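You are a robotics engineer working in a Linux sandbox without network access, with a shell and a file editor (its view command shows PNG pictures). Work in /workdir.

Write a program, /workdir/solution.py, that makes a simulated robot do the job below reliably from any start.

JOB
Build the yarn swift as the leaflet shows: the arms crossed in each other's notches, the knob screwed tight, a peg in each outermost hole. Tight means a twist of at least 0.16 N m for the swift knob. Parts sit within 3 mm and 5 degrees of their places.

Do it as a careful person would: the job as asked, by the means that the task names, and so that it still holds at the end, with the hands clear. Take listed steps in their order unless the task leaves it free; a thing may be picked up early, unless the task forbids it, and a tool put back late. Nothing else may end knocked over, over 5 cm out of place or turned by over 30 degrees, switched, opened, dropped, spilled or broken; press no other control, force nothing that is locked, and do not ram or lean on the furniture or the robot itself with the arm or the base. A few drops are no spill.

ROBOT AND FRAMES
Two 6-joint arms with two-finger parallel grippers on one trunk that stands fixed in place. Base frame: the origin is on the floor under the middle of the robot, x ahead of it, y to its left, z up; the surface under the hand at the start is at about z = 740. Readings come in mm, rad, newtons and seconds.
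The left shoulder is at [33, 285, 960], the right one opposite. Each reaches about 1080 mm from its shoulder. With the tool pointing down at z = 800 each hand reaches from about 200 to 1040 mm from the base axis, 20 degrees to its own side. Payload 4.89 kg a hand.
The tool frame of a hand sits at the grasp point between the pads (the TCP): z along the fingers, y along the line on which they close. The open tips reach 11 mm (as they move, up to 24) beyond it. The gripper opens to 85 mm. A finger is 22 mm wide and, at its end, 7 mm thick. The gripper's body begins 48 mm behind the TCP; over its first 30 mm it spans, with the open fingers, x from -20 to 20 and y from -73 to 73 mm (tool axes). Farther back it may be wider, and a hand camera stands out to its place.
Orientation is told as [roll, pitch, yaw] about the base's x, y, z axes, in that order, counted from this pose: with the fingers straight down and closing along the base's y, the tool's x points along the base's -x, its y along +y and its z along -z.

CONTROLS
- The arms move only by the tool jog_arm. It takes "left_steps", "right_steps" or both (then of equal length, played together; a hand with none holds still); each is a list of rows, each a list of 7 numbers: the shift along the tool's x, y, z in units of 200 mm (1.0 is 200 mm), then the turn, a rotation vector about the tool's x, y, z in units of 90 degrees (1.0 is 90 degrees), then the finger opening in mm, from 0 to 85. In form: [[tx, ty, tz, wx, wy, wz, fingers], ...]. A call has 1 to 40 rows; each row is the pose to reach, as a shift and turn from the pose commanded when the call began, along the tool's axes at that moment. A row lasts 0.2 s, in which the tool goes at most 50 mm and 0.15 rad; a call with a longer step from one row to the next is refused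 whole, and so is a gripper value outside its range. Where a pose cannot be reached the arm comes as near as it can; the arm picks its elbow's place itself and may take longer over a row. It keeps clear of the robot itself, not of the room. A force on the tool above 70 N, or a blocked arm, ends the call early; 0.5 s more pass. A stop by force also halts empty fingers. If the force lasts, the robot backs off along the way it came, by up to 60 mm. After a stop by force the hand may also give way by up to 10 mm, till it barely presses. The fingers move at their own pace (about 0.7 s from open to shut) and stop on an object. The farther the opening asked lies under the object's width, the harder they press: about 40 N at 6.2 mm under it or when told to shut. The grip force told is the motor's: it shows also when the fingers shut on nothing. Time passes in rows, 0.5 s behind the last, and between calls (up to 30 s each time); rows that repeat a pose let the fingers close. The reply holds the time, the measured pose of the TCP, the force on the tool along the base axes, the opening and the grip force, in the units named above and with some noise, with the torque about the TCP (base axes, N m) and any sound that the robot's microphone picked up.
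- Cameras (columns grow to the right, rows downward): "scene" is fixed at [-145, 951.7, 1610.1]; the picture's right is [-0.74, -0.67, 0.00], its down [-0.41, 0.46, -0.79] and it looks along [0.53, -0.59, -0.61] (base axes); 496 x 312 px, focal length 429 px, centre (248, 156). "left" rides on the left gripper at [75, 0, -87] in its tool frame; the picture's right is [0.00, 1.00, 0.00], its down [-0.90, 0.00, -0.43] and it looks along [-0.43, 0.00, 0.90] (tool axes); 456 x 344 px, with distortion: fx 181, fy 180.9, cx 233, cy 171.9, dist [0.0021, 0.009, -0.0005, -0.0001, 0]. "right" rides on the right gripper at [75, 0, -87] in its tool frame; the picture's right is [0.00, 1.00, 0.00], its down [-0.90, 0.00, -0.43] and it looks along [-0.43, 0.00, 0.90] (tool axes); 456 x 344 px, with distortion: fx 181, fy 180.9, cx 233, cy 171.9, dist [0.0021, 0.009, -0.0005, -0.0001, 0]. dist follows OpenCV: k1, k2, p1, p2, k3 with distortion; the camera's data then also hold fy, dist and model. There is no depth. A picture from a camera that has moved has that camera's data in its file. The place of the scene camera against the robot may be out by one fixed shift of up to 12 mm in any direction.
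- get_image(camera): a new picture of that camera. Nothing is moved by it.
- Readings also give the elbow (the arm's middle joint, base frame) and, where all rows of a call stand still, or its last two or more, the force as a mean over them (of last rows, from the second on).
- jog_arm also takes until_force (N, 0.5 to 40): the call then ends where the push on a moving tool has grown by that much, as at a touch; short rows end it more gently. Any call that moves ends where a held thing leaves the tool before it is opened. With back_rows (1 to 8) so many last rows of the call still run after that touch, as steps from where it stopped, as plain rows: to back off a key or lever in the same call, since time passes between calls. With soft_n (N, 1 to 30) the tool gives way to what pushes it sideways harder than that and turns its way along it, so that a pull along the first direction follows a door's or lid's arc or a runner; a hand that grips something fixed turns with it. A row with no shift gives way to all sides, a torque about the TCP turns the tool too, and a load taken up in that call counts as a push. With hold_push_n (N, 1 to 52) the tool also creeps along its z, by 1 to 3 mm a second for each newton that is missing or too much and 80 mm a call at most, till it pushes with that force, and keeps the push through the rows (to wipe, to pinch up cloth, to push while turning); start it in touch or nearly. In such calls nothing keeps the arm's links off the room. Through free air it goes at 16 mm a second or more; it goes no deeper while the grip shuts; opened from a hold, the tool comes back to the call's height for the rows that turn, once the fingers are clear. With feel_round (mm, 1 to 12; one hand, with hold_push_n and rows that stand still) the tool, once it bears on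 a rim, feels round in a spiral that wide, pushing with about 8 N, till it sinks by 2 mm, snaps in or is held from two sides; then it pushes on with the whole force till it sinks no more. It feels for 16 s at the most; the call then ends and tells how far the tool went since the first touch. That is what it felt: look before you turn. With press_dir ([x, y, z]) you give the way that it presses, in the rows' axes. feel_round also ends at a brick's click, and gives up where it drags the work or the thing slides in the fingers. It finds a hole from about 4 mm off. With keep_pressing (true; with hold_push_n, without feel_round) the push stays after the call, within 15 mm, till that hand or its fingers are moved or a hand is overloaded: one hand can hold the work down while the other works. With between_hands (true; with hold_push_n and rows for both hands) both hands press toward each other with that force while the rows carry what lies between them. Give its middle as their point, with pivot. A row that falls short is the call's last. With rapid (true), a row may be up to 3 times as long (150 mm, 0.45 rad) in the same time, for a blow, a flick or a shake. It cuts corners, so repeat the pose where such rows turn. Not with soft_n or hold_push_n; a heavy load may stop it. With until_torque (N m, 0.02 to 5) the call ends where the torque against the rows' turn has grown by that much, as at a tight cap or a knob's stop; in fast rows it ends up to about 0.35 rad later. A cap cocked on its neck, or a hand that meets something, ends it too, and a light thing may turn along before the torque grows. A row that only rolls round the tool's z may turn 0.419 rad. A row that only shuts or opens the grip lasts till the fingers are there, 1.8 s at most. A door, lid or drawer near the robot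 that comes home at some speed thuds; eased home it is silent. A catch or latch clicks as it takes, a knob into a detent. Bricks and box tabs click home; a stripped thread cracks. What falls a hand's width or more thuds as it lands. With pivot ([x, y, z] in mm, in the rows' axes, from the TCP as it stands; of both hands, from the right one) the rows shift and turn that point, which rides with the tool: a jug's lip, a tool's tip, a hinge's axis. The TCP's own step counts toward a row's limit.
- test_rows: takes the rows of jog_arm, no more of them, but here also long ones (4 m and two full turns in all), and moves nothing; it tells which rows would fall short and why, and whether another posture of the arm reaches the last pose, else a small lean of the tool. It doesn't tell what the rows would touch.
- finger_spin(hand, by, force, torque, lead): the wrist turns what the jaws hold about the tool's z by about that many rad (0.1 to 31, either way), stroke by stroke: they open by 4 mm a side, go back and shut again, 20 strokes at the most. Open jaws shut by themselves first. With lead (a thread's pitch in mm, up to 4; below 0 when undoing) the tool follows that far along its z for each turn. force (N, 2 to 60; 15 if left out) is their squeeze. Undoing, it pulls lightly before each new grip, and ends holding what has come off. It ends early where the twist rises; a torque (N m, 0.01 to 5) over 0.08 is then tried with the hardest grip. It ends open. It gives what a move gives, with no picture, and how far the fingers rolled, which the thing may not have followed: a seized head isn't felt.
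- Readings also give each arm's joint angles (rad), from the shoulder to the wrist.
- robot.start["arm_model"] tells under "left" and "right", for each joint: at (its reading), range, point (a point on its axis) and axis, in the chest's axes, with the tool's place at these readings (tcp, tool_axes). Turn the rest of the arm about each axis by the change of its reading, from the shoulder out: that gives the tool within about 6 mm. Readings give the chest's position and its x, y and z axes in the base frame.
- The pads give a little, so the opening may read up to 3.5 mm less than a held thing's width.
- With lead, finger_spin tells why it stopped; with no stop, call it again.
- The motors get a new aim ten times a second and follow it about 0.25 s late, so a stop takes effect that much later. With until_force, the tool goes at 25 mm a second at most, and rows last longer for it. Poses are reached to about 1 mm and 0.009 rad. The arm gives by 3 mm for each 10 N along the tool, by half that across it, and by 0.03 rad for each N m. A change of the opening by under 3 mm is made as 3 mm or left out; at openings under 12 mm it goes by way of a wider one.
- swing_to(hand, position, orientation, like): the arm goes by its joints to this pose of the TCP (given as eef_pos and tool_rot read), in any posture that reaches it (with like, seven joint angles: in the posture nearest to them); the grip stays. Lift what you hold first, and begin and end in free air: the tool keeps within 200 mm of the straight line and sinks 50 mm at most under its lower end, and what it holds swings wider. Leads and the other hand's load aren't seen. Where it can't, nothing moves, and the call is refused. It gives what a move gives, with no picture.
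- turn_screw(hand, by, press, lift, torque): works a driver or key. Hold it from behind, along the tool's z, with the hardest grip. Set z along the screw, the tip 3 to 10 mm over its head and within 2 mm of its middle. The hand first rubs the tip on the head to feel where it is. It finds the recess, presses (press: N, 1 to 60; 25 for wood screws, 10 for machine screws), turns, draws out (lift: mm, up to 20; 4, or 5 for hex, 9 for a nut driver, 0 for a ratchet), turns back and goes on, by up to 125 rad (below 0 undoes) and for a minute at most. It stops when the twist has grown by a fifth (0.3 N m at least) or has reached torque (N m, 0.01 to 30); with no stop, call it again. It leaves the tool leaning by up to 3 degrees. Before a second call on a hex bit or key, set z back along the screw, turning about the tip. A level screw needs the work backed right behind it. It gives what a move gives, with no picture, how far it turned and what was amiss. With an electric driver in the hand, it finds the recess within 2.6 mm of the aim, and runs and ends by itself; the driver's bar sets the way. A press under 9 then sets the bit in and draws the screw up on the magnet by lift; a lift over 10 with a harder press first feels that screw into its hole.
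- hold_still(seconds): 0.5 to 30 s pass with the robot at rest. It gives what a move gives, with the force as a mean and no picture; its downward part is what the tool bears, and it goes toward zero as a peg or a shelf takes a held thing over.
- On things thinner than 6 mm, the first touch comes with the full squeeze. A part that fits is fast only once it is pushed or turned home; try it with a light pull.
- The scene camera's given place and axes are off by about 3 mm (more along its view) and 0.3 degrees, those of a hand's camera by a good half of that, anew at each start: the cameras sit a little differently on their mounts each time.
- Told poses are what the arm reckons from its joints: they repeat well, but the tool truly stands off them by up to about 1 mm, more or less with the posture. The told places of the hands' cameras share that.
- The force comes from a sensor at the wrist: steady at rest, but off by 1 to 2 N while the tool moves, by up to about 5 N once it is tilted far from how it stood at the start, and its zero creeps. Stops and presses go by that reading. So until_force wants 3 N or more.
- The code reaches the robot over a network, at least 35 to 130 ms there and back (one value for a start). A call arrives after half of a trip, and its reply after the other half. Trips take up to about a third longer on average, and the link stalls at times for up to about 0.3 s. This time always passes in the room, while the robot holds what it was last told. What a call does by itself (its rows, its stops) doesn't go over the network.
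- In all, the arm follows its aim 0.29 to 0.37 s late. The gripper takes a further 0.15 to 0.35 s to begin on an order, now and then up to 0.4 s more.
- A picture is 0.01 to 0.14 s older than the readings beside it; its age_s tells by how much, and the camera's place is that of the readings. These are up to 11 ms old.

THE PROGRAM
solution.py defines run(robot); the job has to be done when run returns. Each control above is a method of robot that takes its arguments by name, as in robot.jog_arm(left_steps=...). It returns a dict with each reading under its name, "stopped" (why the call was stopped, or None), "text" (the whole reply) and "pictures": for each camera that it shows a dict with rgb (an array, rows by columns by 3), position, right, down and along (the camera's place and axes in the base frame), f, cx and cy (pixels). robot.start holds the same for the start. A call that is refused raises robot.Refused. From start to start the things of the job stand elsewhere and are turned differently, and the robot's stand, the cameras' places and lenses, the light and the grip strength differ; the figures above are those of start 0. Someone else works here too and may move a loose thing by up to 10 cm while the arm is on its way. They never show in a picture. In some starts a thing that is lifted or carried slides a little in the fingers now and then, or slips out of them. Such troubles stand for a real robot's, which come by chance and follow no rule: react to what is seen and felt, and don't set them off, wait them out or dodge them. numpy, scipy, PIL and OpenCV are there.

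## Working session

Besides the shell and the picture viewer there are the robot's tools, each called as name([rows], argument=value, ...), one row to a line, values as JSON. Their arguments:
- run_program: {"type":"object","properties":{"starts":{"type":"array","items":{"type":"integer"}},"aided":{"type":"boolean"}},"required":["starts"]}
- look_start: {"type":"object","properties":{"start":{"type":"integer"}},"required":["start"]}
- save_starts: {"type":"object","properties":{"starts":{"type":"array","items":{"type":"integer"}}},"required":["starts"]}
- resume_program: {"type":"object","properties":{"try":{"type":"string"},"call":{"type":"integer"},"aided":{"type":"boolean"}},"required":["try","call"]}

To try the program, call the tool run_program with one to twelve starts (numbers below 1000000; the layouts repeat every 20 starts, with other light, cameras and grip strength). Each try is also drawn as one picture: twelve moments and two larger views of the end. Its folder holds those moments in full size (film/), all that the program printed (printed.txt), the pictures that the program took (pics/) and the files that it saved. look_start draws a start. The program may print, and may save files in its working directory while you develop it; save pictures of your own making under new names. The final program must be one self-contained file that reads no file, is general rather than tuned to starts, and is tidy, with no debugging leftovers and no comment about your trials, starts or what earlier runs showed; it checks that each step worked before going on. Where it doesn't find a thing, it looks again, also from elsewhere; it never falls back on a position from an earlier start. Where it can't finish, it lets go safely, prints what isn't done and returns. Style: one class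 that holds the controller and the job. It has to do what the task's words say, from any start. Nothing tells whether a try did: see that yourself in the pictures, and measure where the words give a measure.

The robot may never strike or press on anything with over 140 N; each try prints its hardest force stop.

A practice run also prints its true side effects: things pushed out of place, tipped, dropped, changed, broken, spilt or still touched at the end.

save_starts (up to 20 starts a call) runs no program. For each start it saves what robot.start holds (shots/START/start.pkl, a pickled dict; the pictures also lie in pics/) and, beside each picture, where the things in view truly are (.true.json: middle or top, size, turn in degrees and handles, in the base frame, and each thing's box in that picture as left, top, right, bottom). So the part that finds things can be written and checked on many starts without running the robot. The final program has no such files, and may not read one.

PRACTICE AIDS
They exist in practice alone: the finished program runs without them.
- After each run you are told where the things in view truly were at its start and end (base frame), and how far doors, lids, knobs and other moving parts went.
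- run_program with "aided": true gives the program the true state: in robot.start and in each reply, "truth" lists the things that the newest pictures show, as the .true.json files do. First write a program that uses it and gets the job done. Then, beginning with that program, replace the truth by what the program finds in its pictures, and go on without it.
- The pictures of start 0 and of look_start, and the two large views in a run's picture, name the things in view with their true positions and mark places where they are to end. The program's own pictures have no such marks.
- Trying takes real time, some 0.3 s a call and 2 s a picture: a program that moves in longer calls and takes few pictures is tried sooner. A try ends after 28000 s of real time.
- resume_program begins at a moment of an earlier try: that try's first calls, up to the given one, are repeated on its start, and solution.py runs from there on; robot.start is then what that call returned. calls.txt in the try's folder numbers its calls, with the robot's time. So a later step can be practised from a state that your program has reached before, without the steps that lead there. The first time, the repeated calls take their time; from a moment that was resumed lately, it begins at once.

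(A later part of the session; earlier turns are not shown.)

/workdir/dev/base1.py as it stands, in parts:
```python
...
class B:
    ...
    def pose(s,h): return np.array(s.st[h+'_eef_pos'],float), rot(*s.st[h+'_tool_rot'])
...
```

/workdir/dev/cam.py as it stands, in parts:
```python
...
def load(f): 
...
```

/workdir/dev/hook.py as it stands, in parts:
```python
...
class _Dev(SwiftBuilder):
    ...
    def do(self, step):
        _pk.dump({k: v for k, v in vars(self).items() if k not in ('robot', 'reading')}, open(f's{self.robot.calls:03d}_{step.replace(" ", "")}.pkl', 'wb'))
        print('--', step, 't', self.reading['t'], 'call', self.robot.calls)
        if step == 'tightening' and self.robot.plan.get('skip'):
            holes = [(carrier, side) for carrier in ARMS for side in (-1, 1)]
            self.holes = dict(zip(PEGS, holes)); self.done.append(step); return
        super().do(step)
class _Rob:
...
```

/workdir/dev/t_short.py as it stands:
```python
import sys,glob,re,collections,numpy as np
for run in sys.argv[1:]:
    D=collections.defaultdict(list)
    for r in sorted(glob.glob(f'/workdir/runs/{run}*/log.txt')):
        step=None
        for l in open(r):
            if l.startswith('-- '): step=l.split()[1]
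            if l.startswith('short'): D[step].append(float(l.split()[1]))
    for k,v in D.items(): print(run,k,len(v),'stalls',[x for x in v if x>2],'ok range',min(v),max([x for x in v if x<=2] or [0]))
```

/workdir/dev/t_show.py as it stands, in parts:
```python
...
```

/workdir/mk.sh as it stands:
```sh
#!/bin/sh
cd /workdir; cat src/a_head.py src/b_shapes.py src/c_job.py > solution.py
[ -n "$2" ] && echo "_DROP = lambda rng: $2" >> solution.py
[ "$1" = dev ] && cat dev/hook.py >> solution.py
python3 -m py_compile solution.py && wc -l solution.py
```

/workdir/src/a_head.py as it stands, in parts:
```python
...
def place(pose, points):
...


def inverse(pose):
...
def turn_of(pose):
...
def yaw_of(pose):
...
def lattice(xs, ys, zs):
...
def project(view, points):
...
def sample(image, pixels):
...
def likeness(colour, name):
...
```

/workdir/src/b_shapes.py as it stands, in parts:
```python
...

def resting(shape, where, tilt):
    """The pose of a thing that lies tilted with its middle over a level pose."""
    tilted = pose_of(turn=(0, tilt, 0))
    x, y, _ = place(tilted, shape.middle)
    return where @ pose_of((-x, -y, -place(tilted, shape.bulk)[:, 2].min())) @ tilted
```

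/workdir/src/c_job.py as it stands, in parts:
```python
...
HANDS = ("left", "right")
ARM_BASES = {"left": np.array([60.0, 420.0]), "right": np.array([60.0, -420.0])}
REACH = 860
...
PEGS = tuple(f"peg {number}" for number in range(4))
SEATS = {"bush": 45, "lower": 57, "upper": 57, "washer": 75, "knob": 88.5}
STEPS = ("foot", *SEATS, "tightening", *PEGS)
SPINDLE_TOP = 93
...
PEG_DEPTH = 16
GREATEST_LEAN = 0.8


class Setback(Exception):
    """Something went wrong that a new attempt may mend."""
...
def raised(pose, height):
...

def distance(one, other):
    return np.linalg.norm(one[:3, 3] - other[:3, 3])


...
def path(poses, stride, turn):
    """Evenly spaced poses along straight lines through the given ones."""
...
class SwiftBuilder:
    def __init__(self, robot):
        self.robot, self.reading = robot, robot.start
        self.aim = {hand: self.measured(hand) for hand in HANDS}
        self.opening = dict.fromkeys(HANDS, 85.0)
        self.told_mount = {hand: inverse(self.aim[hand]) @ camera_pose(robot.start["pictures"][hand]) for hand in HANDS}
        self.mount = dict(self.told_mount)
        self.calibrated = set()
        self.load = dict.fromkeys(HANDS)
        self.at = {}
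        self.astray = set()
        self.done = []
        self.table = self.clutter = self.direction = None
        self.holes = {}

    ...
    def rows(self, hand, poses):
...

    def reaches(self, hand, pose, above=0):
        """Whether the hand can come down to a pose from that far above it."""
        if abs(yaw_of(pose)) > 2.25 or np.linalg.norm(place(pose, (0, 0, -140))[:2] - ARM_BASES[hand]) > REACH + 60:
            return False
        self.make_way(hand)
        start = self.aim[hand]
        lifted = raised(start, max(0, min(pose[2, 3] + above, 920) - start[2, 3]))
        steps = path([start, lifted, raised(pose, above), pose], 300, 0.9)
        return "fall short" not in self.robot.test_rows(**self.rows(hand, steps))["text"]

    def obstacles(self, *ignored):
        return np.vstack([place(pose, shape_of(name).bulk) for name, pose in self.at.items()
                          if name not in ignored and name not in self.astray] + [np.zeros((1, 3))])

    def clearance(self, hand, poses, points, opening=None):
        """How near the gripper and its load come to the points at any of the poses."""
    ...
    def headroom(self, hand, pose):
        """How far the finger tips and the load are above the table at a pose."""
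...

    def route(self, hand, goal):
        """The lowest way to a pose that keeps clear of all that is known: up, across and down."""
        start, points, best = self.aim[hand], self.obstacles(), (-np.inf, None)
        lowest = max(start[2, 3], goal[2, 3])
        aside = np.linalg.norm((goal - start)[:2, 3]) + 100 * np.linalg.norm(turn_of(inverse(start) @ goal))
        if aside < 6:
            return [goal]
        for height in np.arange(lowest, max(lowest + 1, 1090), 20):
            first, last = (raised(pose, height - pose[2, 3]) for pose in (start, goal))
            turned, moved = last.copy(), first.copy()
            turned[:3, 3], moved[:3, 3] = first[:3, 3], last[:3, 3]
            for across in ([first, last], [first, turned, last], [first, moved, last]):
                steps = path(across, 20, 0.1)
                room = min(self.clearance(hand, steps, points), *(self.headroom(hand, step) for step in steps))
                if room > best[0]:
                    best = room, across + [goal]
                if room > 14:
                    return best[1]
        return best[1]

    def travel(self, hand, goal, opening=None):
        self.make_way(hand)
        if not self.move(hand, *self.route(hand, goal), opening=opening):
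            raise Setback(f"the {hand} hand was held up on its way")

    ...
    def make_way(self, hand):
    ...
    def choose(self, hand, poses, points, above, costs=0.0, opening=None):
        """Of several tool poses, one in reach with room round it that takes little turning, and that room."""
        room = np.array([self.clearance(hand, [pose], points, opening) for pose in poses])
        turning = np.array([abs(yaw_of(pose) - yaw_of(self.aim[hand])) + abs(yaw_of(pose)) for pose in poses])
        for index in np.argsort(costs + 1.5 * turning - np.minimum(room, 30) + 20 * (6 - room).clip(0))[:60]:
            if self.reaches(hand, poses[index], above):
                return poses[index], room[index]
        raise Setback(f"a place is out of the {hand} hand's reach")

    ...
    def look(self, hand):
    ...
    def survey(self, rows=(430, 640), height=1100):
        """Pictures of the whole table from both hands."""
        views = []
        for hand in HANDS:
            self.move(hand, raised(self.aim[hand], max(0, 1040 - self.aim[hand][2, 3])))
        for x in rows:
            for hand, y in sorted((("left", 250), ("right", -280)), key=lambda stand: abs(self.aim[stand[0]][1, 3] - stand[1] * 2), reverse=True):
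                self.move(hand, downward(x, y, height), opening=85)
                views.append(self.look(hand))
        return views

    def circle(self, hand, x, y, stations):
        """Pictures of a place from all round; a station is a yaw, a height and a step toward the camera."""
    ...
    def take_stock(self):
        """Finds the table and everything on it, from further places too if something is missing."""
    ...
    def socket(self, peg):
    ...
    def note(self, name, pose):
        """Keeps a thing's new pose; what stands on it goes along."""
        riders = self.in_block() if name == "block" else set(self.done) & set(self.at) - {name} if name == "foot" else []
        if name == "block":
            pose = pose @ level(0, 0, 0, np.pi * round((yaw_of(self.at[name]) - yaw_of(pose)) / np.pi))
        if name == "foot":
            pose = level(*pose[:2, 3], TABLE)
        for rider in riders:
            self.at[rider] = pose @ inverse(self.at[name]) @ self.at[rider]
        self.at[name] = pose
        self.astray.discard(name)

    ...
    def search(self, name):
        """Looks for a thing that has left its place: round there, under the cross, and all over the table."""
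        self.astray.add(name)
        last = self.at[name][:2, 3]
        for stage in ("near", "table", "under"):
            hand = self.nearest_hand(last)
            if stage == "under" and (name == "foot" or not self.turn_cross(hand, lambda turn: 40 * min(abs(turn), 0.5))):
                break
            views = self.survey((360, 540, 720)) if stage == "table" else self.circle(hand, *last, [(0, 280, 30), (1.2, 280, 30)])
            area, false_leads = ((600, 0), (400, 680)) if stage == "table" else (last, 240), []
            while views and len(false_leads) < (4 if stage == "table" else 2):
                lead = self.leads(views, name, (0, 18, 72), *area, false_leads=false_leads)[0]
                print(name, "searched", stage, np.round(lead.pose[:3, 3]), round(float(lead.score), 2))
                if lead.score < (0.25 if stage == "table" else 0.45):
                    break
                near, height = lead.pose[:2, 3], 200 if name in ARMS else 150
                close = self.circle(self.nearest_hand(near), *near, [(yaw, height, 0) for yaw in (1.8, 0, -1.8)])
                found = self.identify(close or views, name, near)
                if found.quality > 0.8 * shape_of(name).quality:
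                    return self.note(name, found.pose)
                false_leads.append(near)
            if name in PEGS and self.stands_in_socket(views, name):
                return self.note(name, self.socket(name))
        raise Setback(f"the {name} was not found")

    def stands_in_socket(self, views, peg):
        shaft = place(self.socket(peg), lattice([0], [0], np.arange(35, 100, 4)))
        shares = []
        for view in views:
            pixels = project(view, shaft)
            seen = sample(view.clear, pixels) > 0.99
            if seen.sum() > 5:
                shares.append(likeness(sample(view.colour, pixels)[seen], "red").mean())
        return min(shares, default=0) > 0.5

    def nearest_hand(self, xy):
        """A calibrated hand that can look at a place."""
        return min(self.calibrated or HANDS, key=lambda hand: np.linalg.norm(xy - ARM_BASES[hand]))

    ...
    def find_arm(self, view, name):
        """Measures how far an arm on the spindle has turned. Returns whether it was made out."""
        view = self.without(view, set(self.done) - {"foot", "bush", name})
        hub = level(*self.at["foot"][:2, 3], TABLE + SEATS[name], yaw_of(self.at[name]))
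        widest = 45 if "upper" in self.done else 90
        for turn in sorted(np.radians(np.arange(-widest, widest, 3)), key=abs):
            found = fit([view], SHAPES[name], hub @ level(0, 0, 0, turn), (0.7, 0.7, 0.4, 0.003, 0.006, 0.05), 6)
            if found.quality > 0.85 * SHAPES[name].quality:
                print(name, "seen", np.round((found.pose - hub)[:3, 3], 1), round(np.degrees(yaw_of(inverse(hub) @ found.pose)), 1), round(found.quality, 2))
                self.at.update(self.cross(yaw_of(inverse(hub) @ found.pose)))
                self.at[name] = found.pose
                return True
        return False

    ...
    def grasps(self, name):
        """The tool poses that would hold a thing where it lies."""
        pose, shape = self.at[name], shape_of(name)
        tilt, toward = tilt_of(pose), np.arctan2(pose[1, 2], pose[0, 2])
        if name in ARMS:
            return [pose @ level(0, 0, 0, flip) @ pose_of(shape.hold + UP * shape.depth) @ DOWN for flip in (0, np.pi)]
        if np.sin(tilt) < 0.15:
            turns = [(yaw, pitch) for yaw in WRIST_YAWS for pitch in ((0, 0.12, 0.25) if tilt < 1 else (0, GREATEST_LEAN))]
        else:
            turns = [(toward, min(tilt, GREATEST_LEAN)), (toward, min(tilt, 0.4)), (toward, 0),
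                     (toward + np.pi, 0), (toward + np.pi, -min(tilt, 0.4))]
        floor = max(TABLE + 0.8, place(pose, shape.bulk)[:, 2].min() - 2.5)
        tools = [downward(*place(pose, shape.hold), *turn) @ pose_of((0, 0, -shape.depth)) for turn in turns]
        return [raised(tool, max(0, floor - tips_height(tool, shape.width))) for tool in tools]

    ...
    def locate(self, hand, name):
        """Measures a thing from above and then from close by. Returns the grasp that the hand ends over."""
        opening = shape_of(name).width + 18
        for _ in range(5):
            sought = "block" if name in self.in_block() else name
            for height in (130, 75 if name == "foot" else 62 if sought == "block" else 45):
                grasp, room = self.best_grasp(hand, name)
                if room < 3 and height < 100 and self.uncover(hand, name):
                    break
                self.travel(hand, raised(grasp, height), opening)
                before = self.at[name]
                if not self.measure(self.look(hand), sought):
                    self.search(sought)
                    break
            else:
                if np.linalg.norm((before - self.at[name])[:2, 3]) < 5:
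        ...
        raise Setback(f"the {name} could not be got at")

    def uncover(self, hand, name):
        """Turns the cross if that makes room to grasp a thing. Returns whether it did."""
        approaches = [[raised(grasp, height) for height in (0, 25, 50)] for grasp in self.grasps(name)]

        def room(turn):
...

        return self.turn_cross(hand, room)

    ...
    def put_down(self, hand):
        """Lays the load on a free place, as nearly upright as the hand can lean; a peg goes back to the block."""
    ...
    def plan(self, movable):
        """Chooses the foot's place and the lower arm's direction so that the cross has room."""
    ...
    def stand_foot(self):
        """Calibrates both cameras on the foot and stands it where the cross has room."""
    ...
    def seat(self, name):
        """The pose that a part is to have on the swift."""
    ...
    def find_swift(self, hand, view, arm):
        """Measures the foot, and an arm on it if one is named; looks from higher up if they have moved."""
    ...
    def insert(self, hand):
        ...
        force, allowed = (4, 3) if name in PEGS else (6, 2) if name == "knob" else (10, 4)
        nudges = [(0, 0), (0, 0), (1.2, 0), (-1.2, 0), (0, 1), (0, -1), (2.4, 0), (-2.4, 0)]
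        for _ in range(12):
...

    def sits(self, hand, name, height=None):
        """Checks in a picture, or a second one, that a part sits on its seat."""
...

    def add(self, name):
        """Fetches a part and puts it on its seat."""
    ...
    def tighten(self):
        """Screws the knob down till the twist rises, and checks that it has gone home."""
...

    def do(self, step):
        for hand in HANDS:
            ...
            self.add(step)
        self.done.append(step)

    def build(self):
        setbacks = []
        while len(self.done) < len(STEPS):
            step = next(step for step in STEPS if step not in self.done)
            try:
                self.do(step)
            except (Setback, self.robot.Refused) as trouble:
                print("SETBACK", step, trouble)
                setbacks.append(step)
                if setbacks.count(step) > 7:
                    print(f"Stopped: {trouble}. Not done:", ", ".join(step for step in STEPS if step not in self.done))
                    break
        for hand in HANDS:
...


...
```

run_program(starts=[60,62,66,67,78,79,71,72], aided=true)

```text
start 60: the program ran to its end; ended at 944 s after 596 calls; force stops 0; side effects: none; picture: runs/021_start60/film.png
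truly, at the start (base frame, mm): 
truly, at the end (base frame, mm): swift foot middle [540.0, 119.0, 786.0], turned 166.0 degrees; swift arm middle [541.0, 120.0, 806.0], turned 0.0 degrees; swift arm middle [541.0, 120.0, 806.0], turned 90.0 degrees; brass washer middle [541.0, 119.0, 817.0], turned -97.0 degrees; yarn peg middle [541.0, -40.0, 851.0], turned -98.0 degrees; yarn peg middle [701.0, 119.0, 851.0], turned -128.0 degrees; yarn peg middle [381.0, 121.0, 851.0], turned -15.0 degrees; yarn peg middle [541.0, 279.0, 851.0], turned -163.0 degrees; swift knob middle [540.0, 119.0, 835.0], turned -60.0 degrees
bush the bush is not in the fingers | bush the bush had to be turned over | bush the bush had to be turned over | washer the washer is not in the fingers | knob the knob is not in the fingers | peg 1 the peg 1 is not in the fingers END t 944.0 11

start 62: the program ran to its end; ended at 752 s after 472 calls; force stops 0; side effects: none; picture: runs/021_start62/film.png
truly, at the start (base frame, mm): 
truly, at the end (base frame, mm): swift foot middle [657.0, -29.0, 786.0], turned 85.0 degrees; swift arm middle [657.0, -29.0, 806.0], turned -157.0 degrees; swift arm middle [657.0, -29.0, 806.0], turned -65.0 degrees; brass washer middle [657.0, -29.0, 817.0], turned 114.0 degrees; yarn peg middle [735.0, -214.0, 799.0], turned -100.0 degrees; yarn peg middle [727.0, -258.0, 799.0], turned -100.0 degrees; yarn peg middle [721.0, -510.0, 747.0], turned 94.0 degrees; yarn peg middle [804.0, 35.0, 851.0], turned 162.0 degrees; fittings board middle [583.0, -354.0, 748.0], turned -90.0 degrees; yarn peg block middle [723.0, -280.0, 751.0], turned -100.0 degrees; cotton reel middle [996.0, -620.0, 768.0], turned -90.0 degrees; cotton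 reel middle [1046.0, -550.0, 768.0], turned -90.0 degrees
bush the bush is not in the fingers | washer the washer is not in the fingers | knob the knob is not in the fingers | knob the knob had to be turned over | peg 1 the peg 1 is not in the fingers | peg 1 the peg 1 had to be turned over | peg 1 the peg 1 would not go into its place | peg 1 the right hand was held up on its way | peg 1 the right hand was held up on its way | peg 1 the right hand was held up on its way | peg 1 the right hand was held up on its way | peg 1 the right hand was held up o END t 752.3 8

start 66: the program ran to its end; ended at 602 s after 415 calls; force stops 0; side effects: none; picture: runs/021_start66/film.png
truly, at the start (base frame, mm): 
truly, at the end (base frame, mm): swift foot middle [453.0, 68.0, 786.0], turned 117.0 degrees; swift arm middle [453.0, 69.0, 806.0], turned 77.0 degrees; swift arm middle [453.0, 69.0, 806.0], turned -15.0 degrees; brass washer middle [384.0, 7.0, 742.0], turned -74.0 degrees; yarn peg middle [584.0, -90.0, 799.0], turned -91.0 degrees; yarn peg middle [583.0, -135.0, 799.0], turned -91.0 degrees; yarn peg middle [583.0, -180.0, 799.0], turned -91.0 degrees; yarn peg middle [582.0, -225.0, 799.0], turned -91.0 degrees; swift knob middle [450.0, -251.0, 754.0], turned 170.0 degrees
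bush the bush is not in the fingers | bush the bush is not in the fingers | washer the washer is not in the fingers | washer the fingers met something on their way to the washer | washer the fingers met something on their way to the washer | washer the fingers met something on their way to the washer | washer the fingers met something on their way to the washer | washer the fingers met something on their way to the washer | washer the fingers met something on their way to the washer | washer the Stopped: the fingers met something on their way to the washer. Not done: washer, knob, tightening, peg 0, peg 1, peg 2, peg 3
END t 602.0 4

start 67: the program ran to its end; ended at 744 s after 442 calls; force stops 0; side effects: none; picture: runs/021_start67/film.png
truly, at the start (base frame, mm): 
truly, at the end (base frame, mm): swift foot middle [600.0, 34.0, 786.0], turned 60.0 degrees; swift arm middle [600.0, 34.0, 806.0], turned 66.0 degrees; swift arm middle [600.0, 34.0, 806.0], turned -24.0 degrees; brass washer middle [600.0, 34.0, 817.0], turned -72.0 degrees; yarn peg middle [535.0, -112.0, 851.0], turned -119.0 degrees; yarn peg middle [745.0, -31.0, 851.0], turned -160.0 degrees; yarn peg middle [454.0, 100.0, 851.0], turned 170.0 degrees; yarn peg middle [664.0, 180.0, 851.0], turned -29.0 degrees; swift knob middle [600.0, 34.0, 835.0], turned -108.0 degrees
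bush the bush is not in the fingers | washer the washer is not in the fingers | knob the knob is not in the fingers | knob the knob had to be turned over | peg 1 the peg 1 is not in the fingers END t 744.3 11

start 78: the program ran to its end; ended at 810 s after 506 calls; force stops 0; side effects: none; picture: runs/021_start78/film.png
truly, at the start (base frame, mm): 
truly, at the end (base frame, mm): swift foot middle [657.0, -108.0, 786.0], turned -146.0 degrees; bearing bush middle [658.0, -108.0, 791.0], turned -157.0 degrees; swift arm middle [658.0, -108.0, 806.0], turned 54.0 degrees; swift arm middle [658.0, -108.0, 806.0], turned -36.0 degrees; brass washer middle [658.0, -108.0, 817.0], turned -108.0 degrees; yarn peg middle [564.0, -238.0, 851.0], turned -122.0 degrees; yarn peg middle [787.0, -202.0, 851.0], turned -150.0 degrees; yarn peg middle [528.0, -14.0, 851.0], turned 128.0 degrees; yarn peg middle [751.0, 21.0, 851.0], turned 170.0 degrees; swift knob middle [657.0, -108.0, 835.0], turned 173.0 degrees; fittings board middle [432.0, -346.0, 748.0], turned -108.0 degrees
bush the bush is not in the fingers | bush the bush is not in the fingers | washer the washer is not in the fingers | knob the knob is not in the fingers | knob the knob had to be turned over | peg 1 the peg 1 is not in the fingers | peg 1 the peg 1 had to be turned over END t 809.8 11

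start 79: the program ran to its end; ended at 349 s after 284 calls; force stops 0; side effects: none; picture: runs/021_start79/film.png
truly, at the start (base frame, mm): 
truly, at the end (base frame, mm): 
bush the bush is not in the fingers | washer the washer is not in the fingers | knob the knob is not in the fingers | knob the knob had to be turned over | knob the right hand was held up on its way | knob the right hand was held up on its way | knob the right hand was held up on its way | knob the right hand was held up on its way | knob the right hand was held up on its way | knob the right hand was held up on its way Stopped: the right hand was held up on its way. Not done: knob, tightening, peg 0, peg 1, peg 2, peg 3
END t 348.7 5

start 71: the program ran to its end; ended at 798 s after 476 calls; force stops 0; side effects: none; picture: runs/021_start71/film.png
truly, at the start (base frame, mm): swift foot middle [638.0, 61.0, 786.0], turned 160.0 degrees; bearing bush middle [662.0, -103.0, 746.0], turned 173.0 degrees; swift arm middle [583.0, 213.0, 749.0], turned -172.0 degrees; swift arm middle [725.0, 324.0, 749.0], turned 5.0 degrees; brass washer middle [493.0, -247.0, 758.0], turned -117.0 degrees; yarn peg middle [712.0, -245.0, 799.0], turned -95.0 degrees; yarn peg middle [708.0, -290.0, 799.0], turned -95.0 degrees; yarn peg middle [705.0, -335.0, 799.0], turned -95.0 degrees; yarn peg middle [701.0, -380.0, 799.0], turned -95.0 degrees; swift knob middle [621.0, -410.0, 754.0], turned 70.0 degrees; fittings board middle [493.0, -247.0, 748.0], turned -117.0 degrees; yarn peg block middle [706.0, -312.0, 751.0], turned -95.0 degrees
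truly, at the end (base frame, mm): swift foot middle [609.0, 50.0, 786.0], turned -156.0 degrees; swift arm middle [609.0, 50.0, 806.0], turned 177.0 degrees; swift arm middle [609.0, 50.0, 806.0], turned 86.0 degrees; brass washer middle [609.0, 50.0, 817.0], turned -140.0 degrees; yarn peg middle [598.0, -109.0, 851.0], turned -95.0 degrees; yarn peg middle [449.0, 59.0, 851.0], turned -49.0 degrees; swift knob middle [609.0, 50.0, 835.0], turned -25.0 degrees
bush the bush is not in the fingers | washer the washer is not in the fingers | knob the knob is not in the fingers | knob the knob had to be turned over | peg 1 the peg 1 is not in the fingers | peg 1 the peg 1 had to be turned over END t 797.8 11

start 72: the program ran to its end; ended at 351 s after 285 calls; force stops 0; side effects: none; picture: runs/021_start72/film.png
truly, at the start (base frame, mm): swift foot middle [753.0, 52.0, 786.0], turned -142.0 degrees; bearing bush middle [608.0, 21.0, 746.0], turned -54.0 degrees; swift arm middle [632.0, 227.0, 749.0], turned -2.0 degrees; swift arm middle [641.0, 349.0, 749.0], turned -22.0 degrees; brass washer middle [539.0, -297.0, 758.0], turned -88.0 degrees; yarn peg middle [800.0, -194.0, 799.0], turned -100.0 degrees; yarn peg middle [792.0, -238.0, 799.0], turned -100.0 degrees; yarn peg middle [784.0, -282.0, 799.0], turned -100.0 degrees; yarn peg middle [776.0, -327.0, 799.0], turned -100.0 degrees; swift knob middle [679.0, -124.0, 754.0], turned -133.0 degrees; fittings board middle [539.0, -297.0, 748.0], turned -88.0 degrees; yarn peg block middle [788.0, -260.0, 751.0], turned -100.0 degrees
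truly, at the end (base frame, mm): swift foot middle [563.0, -88.0, 786.0], turned -66.0 degrees; swift arm middle [564.0, -88.0, 806.0], turned 35.0 degrees; swift arm middle [564.0, -88.0, 806.0], turned -55.0 degrees; brass washer middle [563.0, -88.0, 817.0], turned -67.0 degrees; yarn peg middle [801.0, -195.0, 799.0], turned -100.0 degrees; yarn peg middle [794.0, -240.0, 799.0], turned -91.0 degrees; yarn peg middle [787.0, -284.0, 799.0], turned -114.0 degrees; yarn peg middle [841.0, -321.0, 761.0], turned -75.0 degrees; swift knob middle [735.0, -290.0, 754.0], turned -145.0 degrees; yarn peg block middle [791.0, -262.0, 751.0], turned -99.0 degrees; fittings board middle [539.0, -288.0, 748.0], turned -88.0 degrees; cotton reel middle [1046.0, -450.0, 768.0], turned -90.0 degrees; cotton reel middle [996.0, -520.0, 768.0], turned -90.0 degrees; leaflet middle [991.0, 2.0, 873.0], turned -83.0 degrees
bush the bush is not in the fingers | washer the washer is not in the fingers | knob the knob is not in the fingers | knob the right hand was held up on its way | knob the right hand was held up on its way | knob the right hand was held up on its way | knob the right hand was held up on its way | knob the right hand was held up on its way | knob the right hand was held up on its way | knob the right hand was held up on its way END t 350.6 5
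```

```bash
cd /workdir && cl() { sed -E 's/v([0-9]+)[lr]c[0-9]+ /v\1 /g' | cut -c1-200; }; grep -A22 -m1 "DROP knob" runs/021_start72/log.txt | cl; echo;  grep -B8 -A4 -m1 "held up" runs/021_start79/log.txt | cl; echo; grep -B12 -A4 -m1 "held up" runs/021_start62/log.txt | cl; echo; grep -B8 -A8 -m1 "met some" runs/021_start66/log.txt | cl; python3 dev/t_short.py 021; python3 - <<'EOF'
import pickle,numpy as np,glob
exec(open('/workdir/src/a_head.py').read())
np.set_printoptions(suppress=True,precision=2)
for r,st in (('72','knob'),('79','knob'),('62','peg1')):
  for f in sorted(glob.glob(f'/workdir/runs/021_start{r}/s*{st}.pkl'))[-7:-3]:
    s=pickle.load(open(f,'rb')); a=s['aim']['right']; print(f[-22:], a[:3,3], a[:3,2], round(yaw_of(a),2), s['load']['right'] and s['load']['right'].name)
EOF
```

```text
  DROP knob 2 8
SETBACK knob the knob is not in the fingers
-- knob t 295.4 call 230
v53 foot seen [563.5 -87.7] 1.0
knob sits [ 2.4 -0.5  3.4] 0.2 0.2
v54 foot seen [563.5 -87.6] 0.9
knob sits [ 1.  -2.   3.1] 0.2 0.29
v55 v56 knob searched near [ 715. -280.  758.] 0.89
v57 v58 v59 knob identified [ 735.1 -289.7  768.9] [ 0. -0. -1.] 0.81
v60 knob measured [ 735.1 -290.   768.9] 0.98
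turn cross 0.0 38 38
SETBACK knob the right hand was held up on its way
-- knob t 330.9 call 257
SETBACK knob the right hand was held up on its way
-- knob t 332.8 call 260
v61 knob measured [ 735.5 -289.9  768.9] 0.95
turn cross 0.0 38 38
SETBACK knob the right hand was held up on its way
-- knob t 336.8 call 266
SETBACK knob the right hand was held up on its way
-- knob t 339.1 call 269
v62 knob measured [ 735.4 -289.5  768.9] 0.84
turn cross 0.0 38 38

v54 knob measured [ 485.4 -145.8  768.9] 0.9
v55 knob measured [ 485.4 -145.8  768.9] 1.0
turning over -3.1415926535563465
SETBACK knob the knob had to be turned over
-- knob t 298.6 call 238
v56 v57 knob searched near [498. 117. 740.] 0.91
v58 v59 v60 knob identified [500.6 120.  768.1] [-0. -0. -1.] 1.0
  !! 258 jog_arm t 337.8 ['right hand out of reach, approached as far as the arm can: row 17 (row 17: joint 3 at its end (1 is at the shoulder); short by 28.0 mm and 0.052 rad)']
SETBACK knob the right hand was held up on its way
-- knob t 337.8 call 258
  !! 263 jog_arm t 339.0 ['right hand out of reach, approached as far as the arm can: row 1 (row 1: joint 3 at its end (1 is at the shoulder); short by 26.0 mm and 0.052 rad)']
SETBACK knob the right hand was held up on its way
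-- knob t 339.0 call 263

correction [ 12.7 -13.6   0.2]
v106 peg 1 in hand [-0.1  0.2  0.9] 0.83 [-1.4  0.2  6.1] [-37.3  -0. ] 0.9
foot seen [655.8 -29.3] 0.0
upper seen [ 1.1 -0.1  0.1] -7.0 0.87
correction [ 10.7 -15.7   1.2]
v107 peg 1 in hand [-0.2 -0.1  1.2] 0.88 [-1.4 -0.1  5.5] [-36.5  -0.2] 0.99
foot seen [655.8 -29.3] 0.0
upper seen [ 0.9 -0.2  0.1] -6.5 0.85
correction [  3.3 -15.6   3.4]
SETBACK peg 1 the peg 1 would not go into its place
-- peg 1 t 732.8 call 456
  !! 463 jog_arm t 747.4 ['right hand out of reach, approached as far as the arm can: row 5 (row 5: joint 3 at its end (1 is at the shoulder); short by 38.0 mm and 0.0 rad)']
SETBACK peg 1 the right hand was held up on its way
-- peg 1 t 747.4 call 463
  !! 465 jog_arm t 748.4 ['right hand out of reach, approached as far as the arm can: row 1 (row 1: joint 3 at its end (1 is at the shoulder); short by 29.0 mm and 0.0 rad)']
SETBACK peg 1 the right hand was held up on its way
-- peg 1 t 748.4 call 465

washer sits [ 0.8 -0.1  1.4] 0.1 0.12
v55 foot seen [452.7  68.4] 0.96
washer sits [1.6 0.  0.7] 0.1 0.15
v56 v57 washer searched near [382.   8. 740.] 0.85
v58 v59 v60 washer identified [383.    7.2 740.8] [ 0. -0.  1.] 0.97
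v61 washer measured [384.7   7.2 737.2] 0.97
turn cross 0.0 3.0 3.0
v62 washer measured [384.5   7.1 738.9] 0.91
SETBACK washer the fingers met something on their way to the washer
-- washer t 351.2 call 252
v63 v64 washer searched near [384.   7. 740.] 0.79
v65 v66 v67 washer identified [383.1   7.4 740.8] [-0. -0.  1.] 0.99
v68 washer measured [384.5   7.4 737.6] 0.93
turn cross 0.0 3.0 3.0
v69 washer measured [384.5   7.3 738.9] 0.94
SETBACK washer the fingers met something on their way to the washer
-- washer t 391.9 call 279
021 bush 8 stalls [] ok range 0.1 1.0
021 lower 8 stalls [] ok range -0.4 0.4
021 upper 8 stalls [] ok range -0.3 0.5
021 washer 7 stalls [] ok range -0.5 1.4
021 knob 5 stalls [] ok range -0.5 0.4
021 peg 24 stalls [7.6, 7.5, 7.6, 7.0, 8.2, 7.4, 7.3] ok range -1.3 -0.4
_start72/s230_knob.pkl [563.4 -88.2 894. ] [ 0.  0. -1.] -0.0 None
_start72/s257_knob.pkl [ 744.4 -300.8  823.1] [-0.33  0.6  -0.73] -1.05 None
_start72/s260_knob.pkl [ 739.  -297.9  882.4] [-0.39  0.63 -0.67] -1.04 None
_start72/s266_knob.pkl [ 748.7 -297.7  834.9] [-0.43  0.53 -0.73] -0.78 None
_start79/s207_knob.pkl [559.4 -81.1 894.9] [-0. -0. -1.] -0.52 None
_start79/s238_knob.pkl [500.14 120.43 829.38] [-0.  0. -1.] -2.1 None
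_start79/s258_knob.pkl [ 496.3  103.3 1038. ] [-0.21 -0.66 -0.72] 1.26 None
_start79/s263_knob.pkl [ 496.1  103.4 1038.1] [-0.21 -0.67 -0.72] 1.27 None
_start62/s347_peg1.pkl [530.9  -8.4 918.7] [ 0. -0. -1.] 1.31 None
_start62/s394_peg1.pkl [ 740.54 -509.74  833.79] [-0.2  -0.34 -0.92] -2.1 None
_start62/s456_peg1.pkl [784.84  56.9  891.58] [ 0.63 -0.   -0.78] -0.0 peg 1
_start62/s463_peg1.pkl [ 738.4 -509.6  981.7] [-0.71 -0.   -0.7 ] 0.0 None
```

View /workdir/runs/021_start72/film.png

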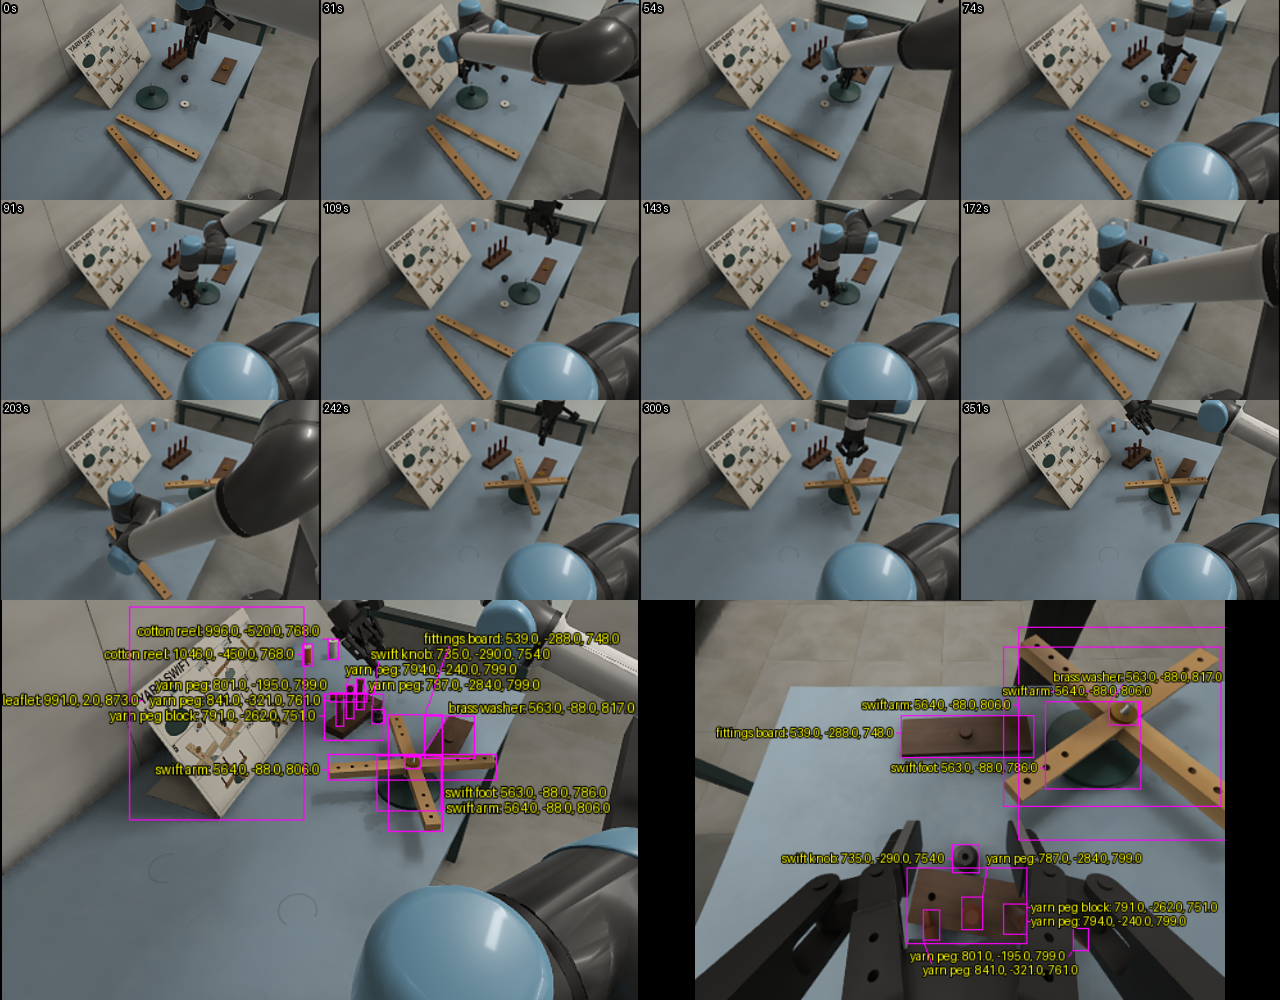

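```bash
cd /workdir && sed -n '/turning over 1/,$p' runs/021_start62/log.txt | sed -E 's/v([0-9]+)[lr]c[0-9]+ /v\1 /g' | grep -v "foot seen" | sed -n '4,24p' | cut -c1-130; grep -c . runs/021_start62/log.txt; for r in 60 67 78 71; do echo $r; grep -E "^short|in hand|-- peg" runs/021_start$r/log.txt | sed -n '/-- peg 0/,$p' | awk '/^short/{printf "%s ",$2} /^--/{printf "| "} END{print ""}'; done; python3 dev/t_show.py 021_start62:97 021_start62:106
```

```text
210
60
| -1.2 | | 7.6 7.5 7.6 7.0 8.2 7.4 7.3 -1.1 | -0.4 | -1.3 
67
| -1.3 | | -1.1 | -1.1 | -1.1 
78
| -1.2 | | | -1.0 | -0.9 | -1.2 
71
| -1.2 | | | -0.9 | -1.1 | -1.0 
021_start62:97 yarn peg in tool [ 0.2  0.5 26.8] tilt 0 model [-0.1 -0.4 23.9]
021_start62:106 yarn peg in tool [-0.3  0.4 26.5] tilt 4 model [ 4.7 -0.6 15.7]
021_start62:106 yarn peg in tool [  6.3 -17.6  45.6] tilt 8 model [ 4.7 -0.6 15.7]
```

View /workdir/dev/a.png

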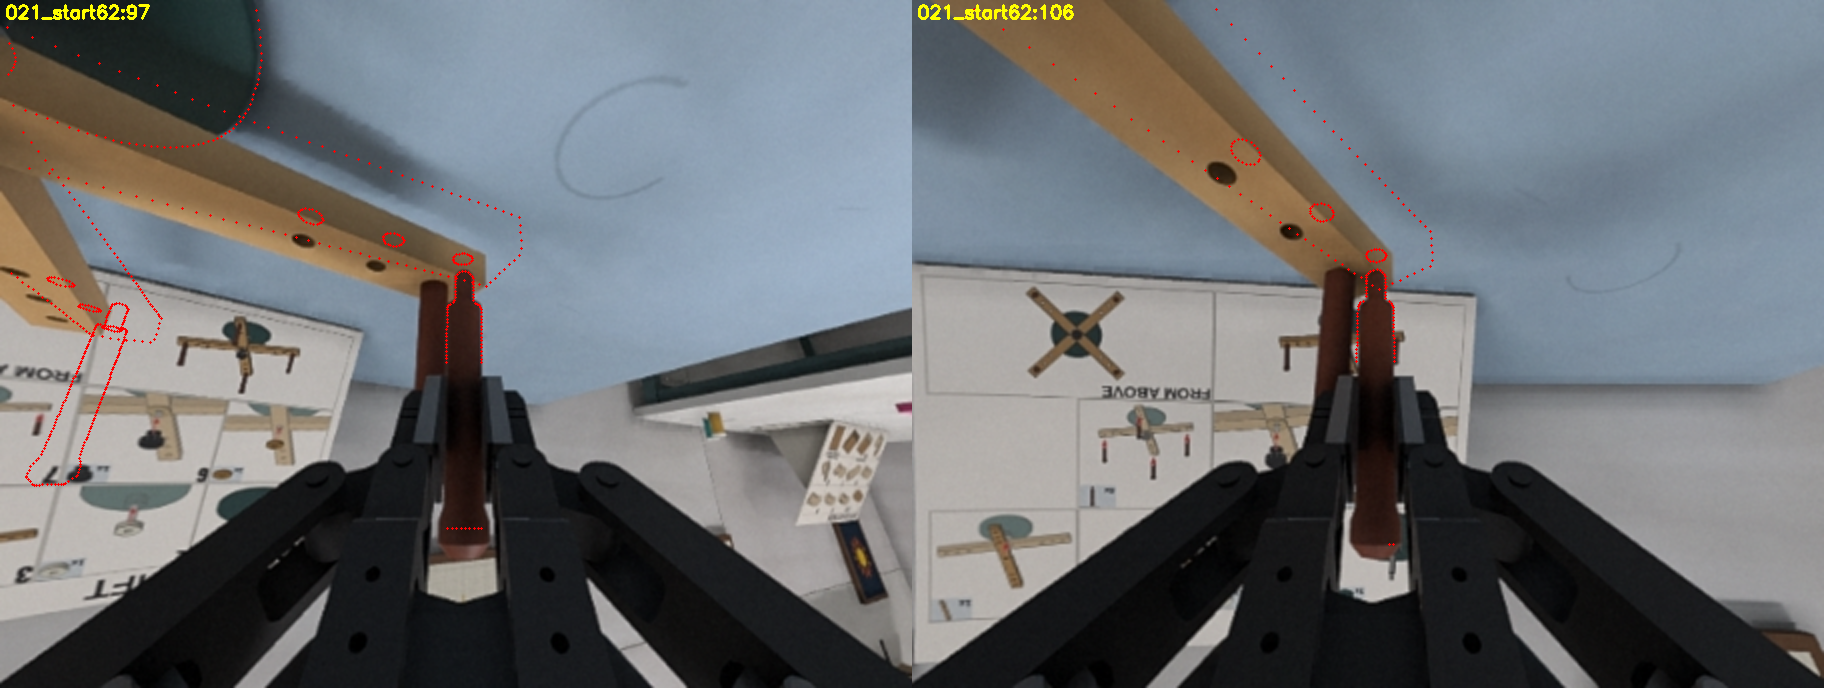

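```bash
cd /workdir && python3 - <<'EOF'
s=open('src/c_job.py').read()
def rep(a,b):
    global s
    assert s.count(a)==1,(s.count(a),a)
    s=s.replace(a,b)
def cut(a,b,new):
    global s
    i=s.index(a); j=s.index(b,i); s=s[:i]+new+s[j:]
cut('    def reaches(','    def obstacles(','''    def follows(self, hand, poses):
        """Whether the arm can take the hand through these poses."""
        steps = path([self.aim[hand], *poses], 300, 0.9)
        return "fall short" not in self.robot.test_rows(**self.rows(hand, steps))["text"]

    def reaches(self, hand, pose, above=0):
        """Whether the hand can come down to a pose from that far above it."""
        if abs(yaw_of(pose)) > 2.25 or np.linalg.norm(place(pose, (0, 0, -140))[:2] - ARM_BASES[hand]) > REACH + 60:
            return False
        self.make_way(hand)
        start = self.aim[hand]
        return self.follows(hand, [raised(start, max(0, min(pose[2, 3] + above, 920) - start[2, 3])), raised(pose, above), pose])

''')
cut('    def route(','    def travel(','''    def route(self, hand, goal):
        """The lowest way to a pose that keeps clear of all that is known: up, across and down."""
        start, points, ways = self.aim[hand], self.obstacles(), []
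        if np.linalg.norm((goal - start)[:2, 3]) + 100 * np.linalg.norm(turn_of(inverse(start) @ goal)) < 6:
            return [goal]
        low, high = sorted((start[2, 3], goal[2, 3]))
        for height in np.r_[np.arange(high, max(high + 1, 1090), 20), np.arange(high - 20, low, -20)]:
            first, last = (raised(pose, max(0, height - pose[2, 3])) for pose in (start, goal))
            turned, moved = last.copy(), first.copy()
            turned[:3, 3], moved[:3, 3] = first[:3, 3], last[:3, 3]
            for across in ([first, last], [first, turned, last], [first, moved, last]):
                steps = path(across, 20, 0.1)
                room = min(self.clearance(hand, steps, points), *(self.headroom(hand, step) for step in steps))
                if room <= 14:
                    ways.append((room, across + [goal]))
                elif self.follows(hand, across + [goal]):
                    return across + [goal]
        for room, way in sorted(ways, key=lambda way: -way[0]):
            if room > 1 and self.follows(hand, way):
                return way
        raise Setback(f"the {hand} hand has no clear way")

''')
rep('''        room = np.array([self.clearance(hand, [pose], points, opening) for pose in poses])
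''','''        room = np.array([self.clearance(hand, descent(pose), points, opening) for pose in poses])
''')
rep("+ 20 * (6 - room).clip(0))[:60]","+ 20 * (6 - room).clip(0) + 500 * (room < 1))[:90]")
rep('''def distance(one, other):''','''def descent(pose):
    """The last part of the way straight down to a pose."""
    return [raised(pose, height) for height in (45, 30, 15, 0)]


def distance(one, other):''')
rep('''        approaches = [[raised(grasp, height) for height in (0, 25, 50)] for grasp in self.grasps(name)]
''','''        approaches = [descent(grasp) for grasp in self.grasps(name)]
''')
rep('''                if room < 3 and height < 100 and self.uncover(hand, name):
                    break
''','''                if room < 3 and height < 100 and self.uncover(hand, name):
                    break
                if room < 1 and height < 100:
                    raise Setback(f"there is no room to grasp the {name}")
''')
rep("(0, 0.12, 0.25) if tilt < 1","(0, 0.12, 0.25, 0.45) if tilt < 1")
rep("nudges = [(0, 0), (0, 0), (1.2, 0), (-1.2, 0), (0, 1), (0, -1), (2.4, 0), (-2.4, 0)]","nudges = [(0, 0), (0, 0), (1.2, 0), (-1.2, 0), (2.4, 0), (-2.4, 0), (0, 1), (0, -1)]")
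rep("self.stands_in_socket(views, name):","shows_peg(views, self.socket(name)):")
cut('    def stands_in_socket(','    def nearest_hand(','')
rep('''    def sits(self''','''    def count_pegs(self):
        """Looks which holes hold a peg; the pegs that are still to come get the other ones."""
        hand = self.nearest_hand(self.at["foot"][:2, 3])
        views = self.circle(hand, *self.at["foot"][:2, 3], [(yaw, 290, 0) for yaw in (1.3, -1.3, 0)])
        self.find_swift(hand, self.look(hand), "upper")
        filled = [self.holes[peg] for peg in PEGS if shows_peg(views, self.seat(peg))]
        print("pegs counted", len(filled))
        self.holes = dict(zip(PEGS, sorted(self.holes.values(), key=lambda hole: hole not in filled)))
        for peg in PEGS:
            if self.holes[peg] in filled:
                self.note(peg, self.seat(peg))
                self.done.add(peg)
            elif peg in self.done:
                self.astray.add(peg)
                self.done.remove(peg)

    def sits(self''')
rep("        self.done = []\n","        self.done = set()\n")
rep("set(self.done) & set(self.at) - {name}","self.done & set(self.at) - {name}")
s=s.replace("set(self.done) - {","self.done - {")
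rep('"tightening", *PEGS)','"tightening", *PEGS, "last look")')
cut('    def do(','    def build(','''    def do(self, step, again):
        for hand in HANDS:
            if self.load[hand]:
                self.put_down(hand)
        if self.clutter is None:
            self.take_stock()
        if "foot" in self.astray:
            self.search("foot")
        if step == "last look" or step in PEGS and again:
            self.count_pegs()
            if step != self.next_step():
                return
        if step == "foot":
            self.stand_foot()
        elif step == "tightening":
            self.tighten()
        elif step != "last look":
            self.add(step)
        self.done.add(step)

    def next_step(self):
        return next((step for step in STEPS if step not in self.done), None)

''')
cut('    def build(','        for hand in HANDS:\n            try:','''    def build(self):
        tries = []
        while step := self.next_step():
            if tries.count(step) == TRIES:
                print("Stopped. Not done:", ", ".join(step for step in STEPS if step not in self.done))
                break
            try:
                self.do(step, step in tries)
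            except (Setback, self.robot.Refused) as trouble:
                print("SETBACK", step, trouble)
            tries.append(step)
''')
rep("GREATEST_LEAN = 0.8\n","GREATEST_LEAN = 0.8\nTRIES = 8\n")
open('src/c_job.py','w').write(s)
s=open('src/b_shapes.py').read()
rep('''def resting(''','''def shows_peg(views, pose):
    """Whether a peg stands at a pose, in all the views that show its shaft."""
    shaft, shares = place(pose, lattice([0], [0], np.arange(30, 96, 4))), []
    for view in views:
        pixels = project(view, shaft)
        seen = sample(view.clear, pixels) > 0.99
        if seen.sum() > 5:
            shares.append(likeness(sample(view.colour, pixels)[seen], "red").mean())
    print("shares", np.round(shares, 2), end=" ")
    return min(shares, default=0) > 0.5


def resting(''')
open('src/b_shapes.py','w').write(s)
s=open('dev/hook.py').read()
rep("def do(self, step):","def do(self, step, again):")
rep("super().do(step)","super().do(step, again)")
rep("self.done.append(step)","self.done.add(step)")
rep("    def do(self","    def next_step(self):\n        s = super().next_step()\n        return None if s == self.robot.plan.get('until') else s\n    def do(self")
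open('dev/hook.py','w').write(s)
EOF
./mk.sh dev '{"until": "washer", **{n: rng.uniform(0.1, 0.9) for n in ("lower", "upper")}}'
```

```text
1382 solution.py
```

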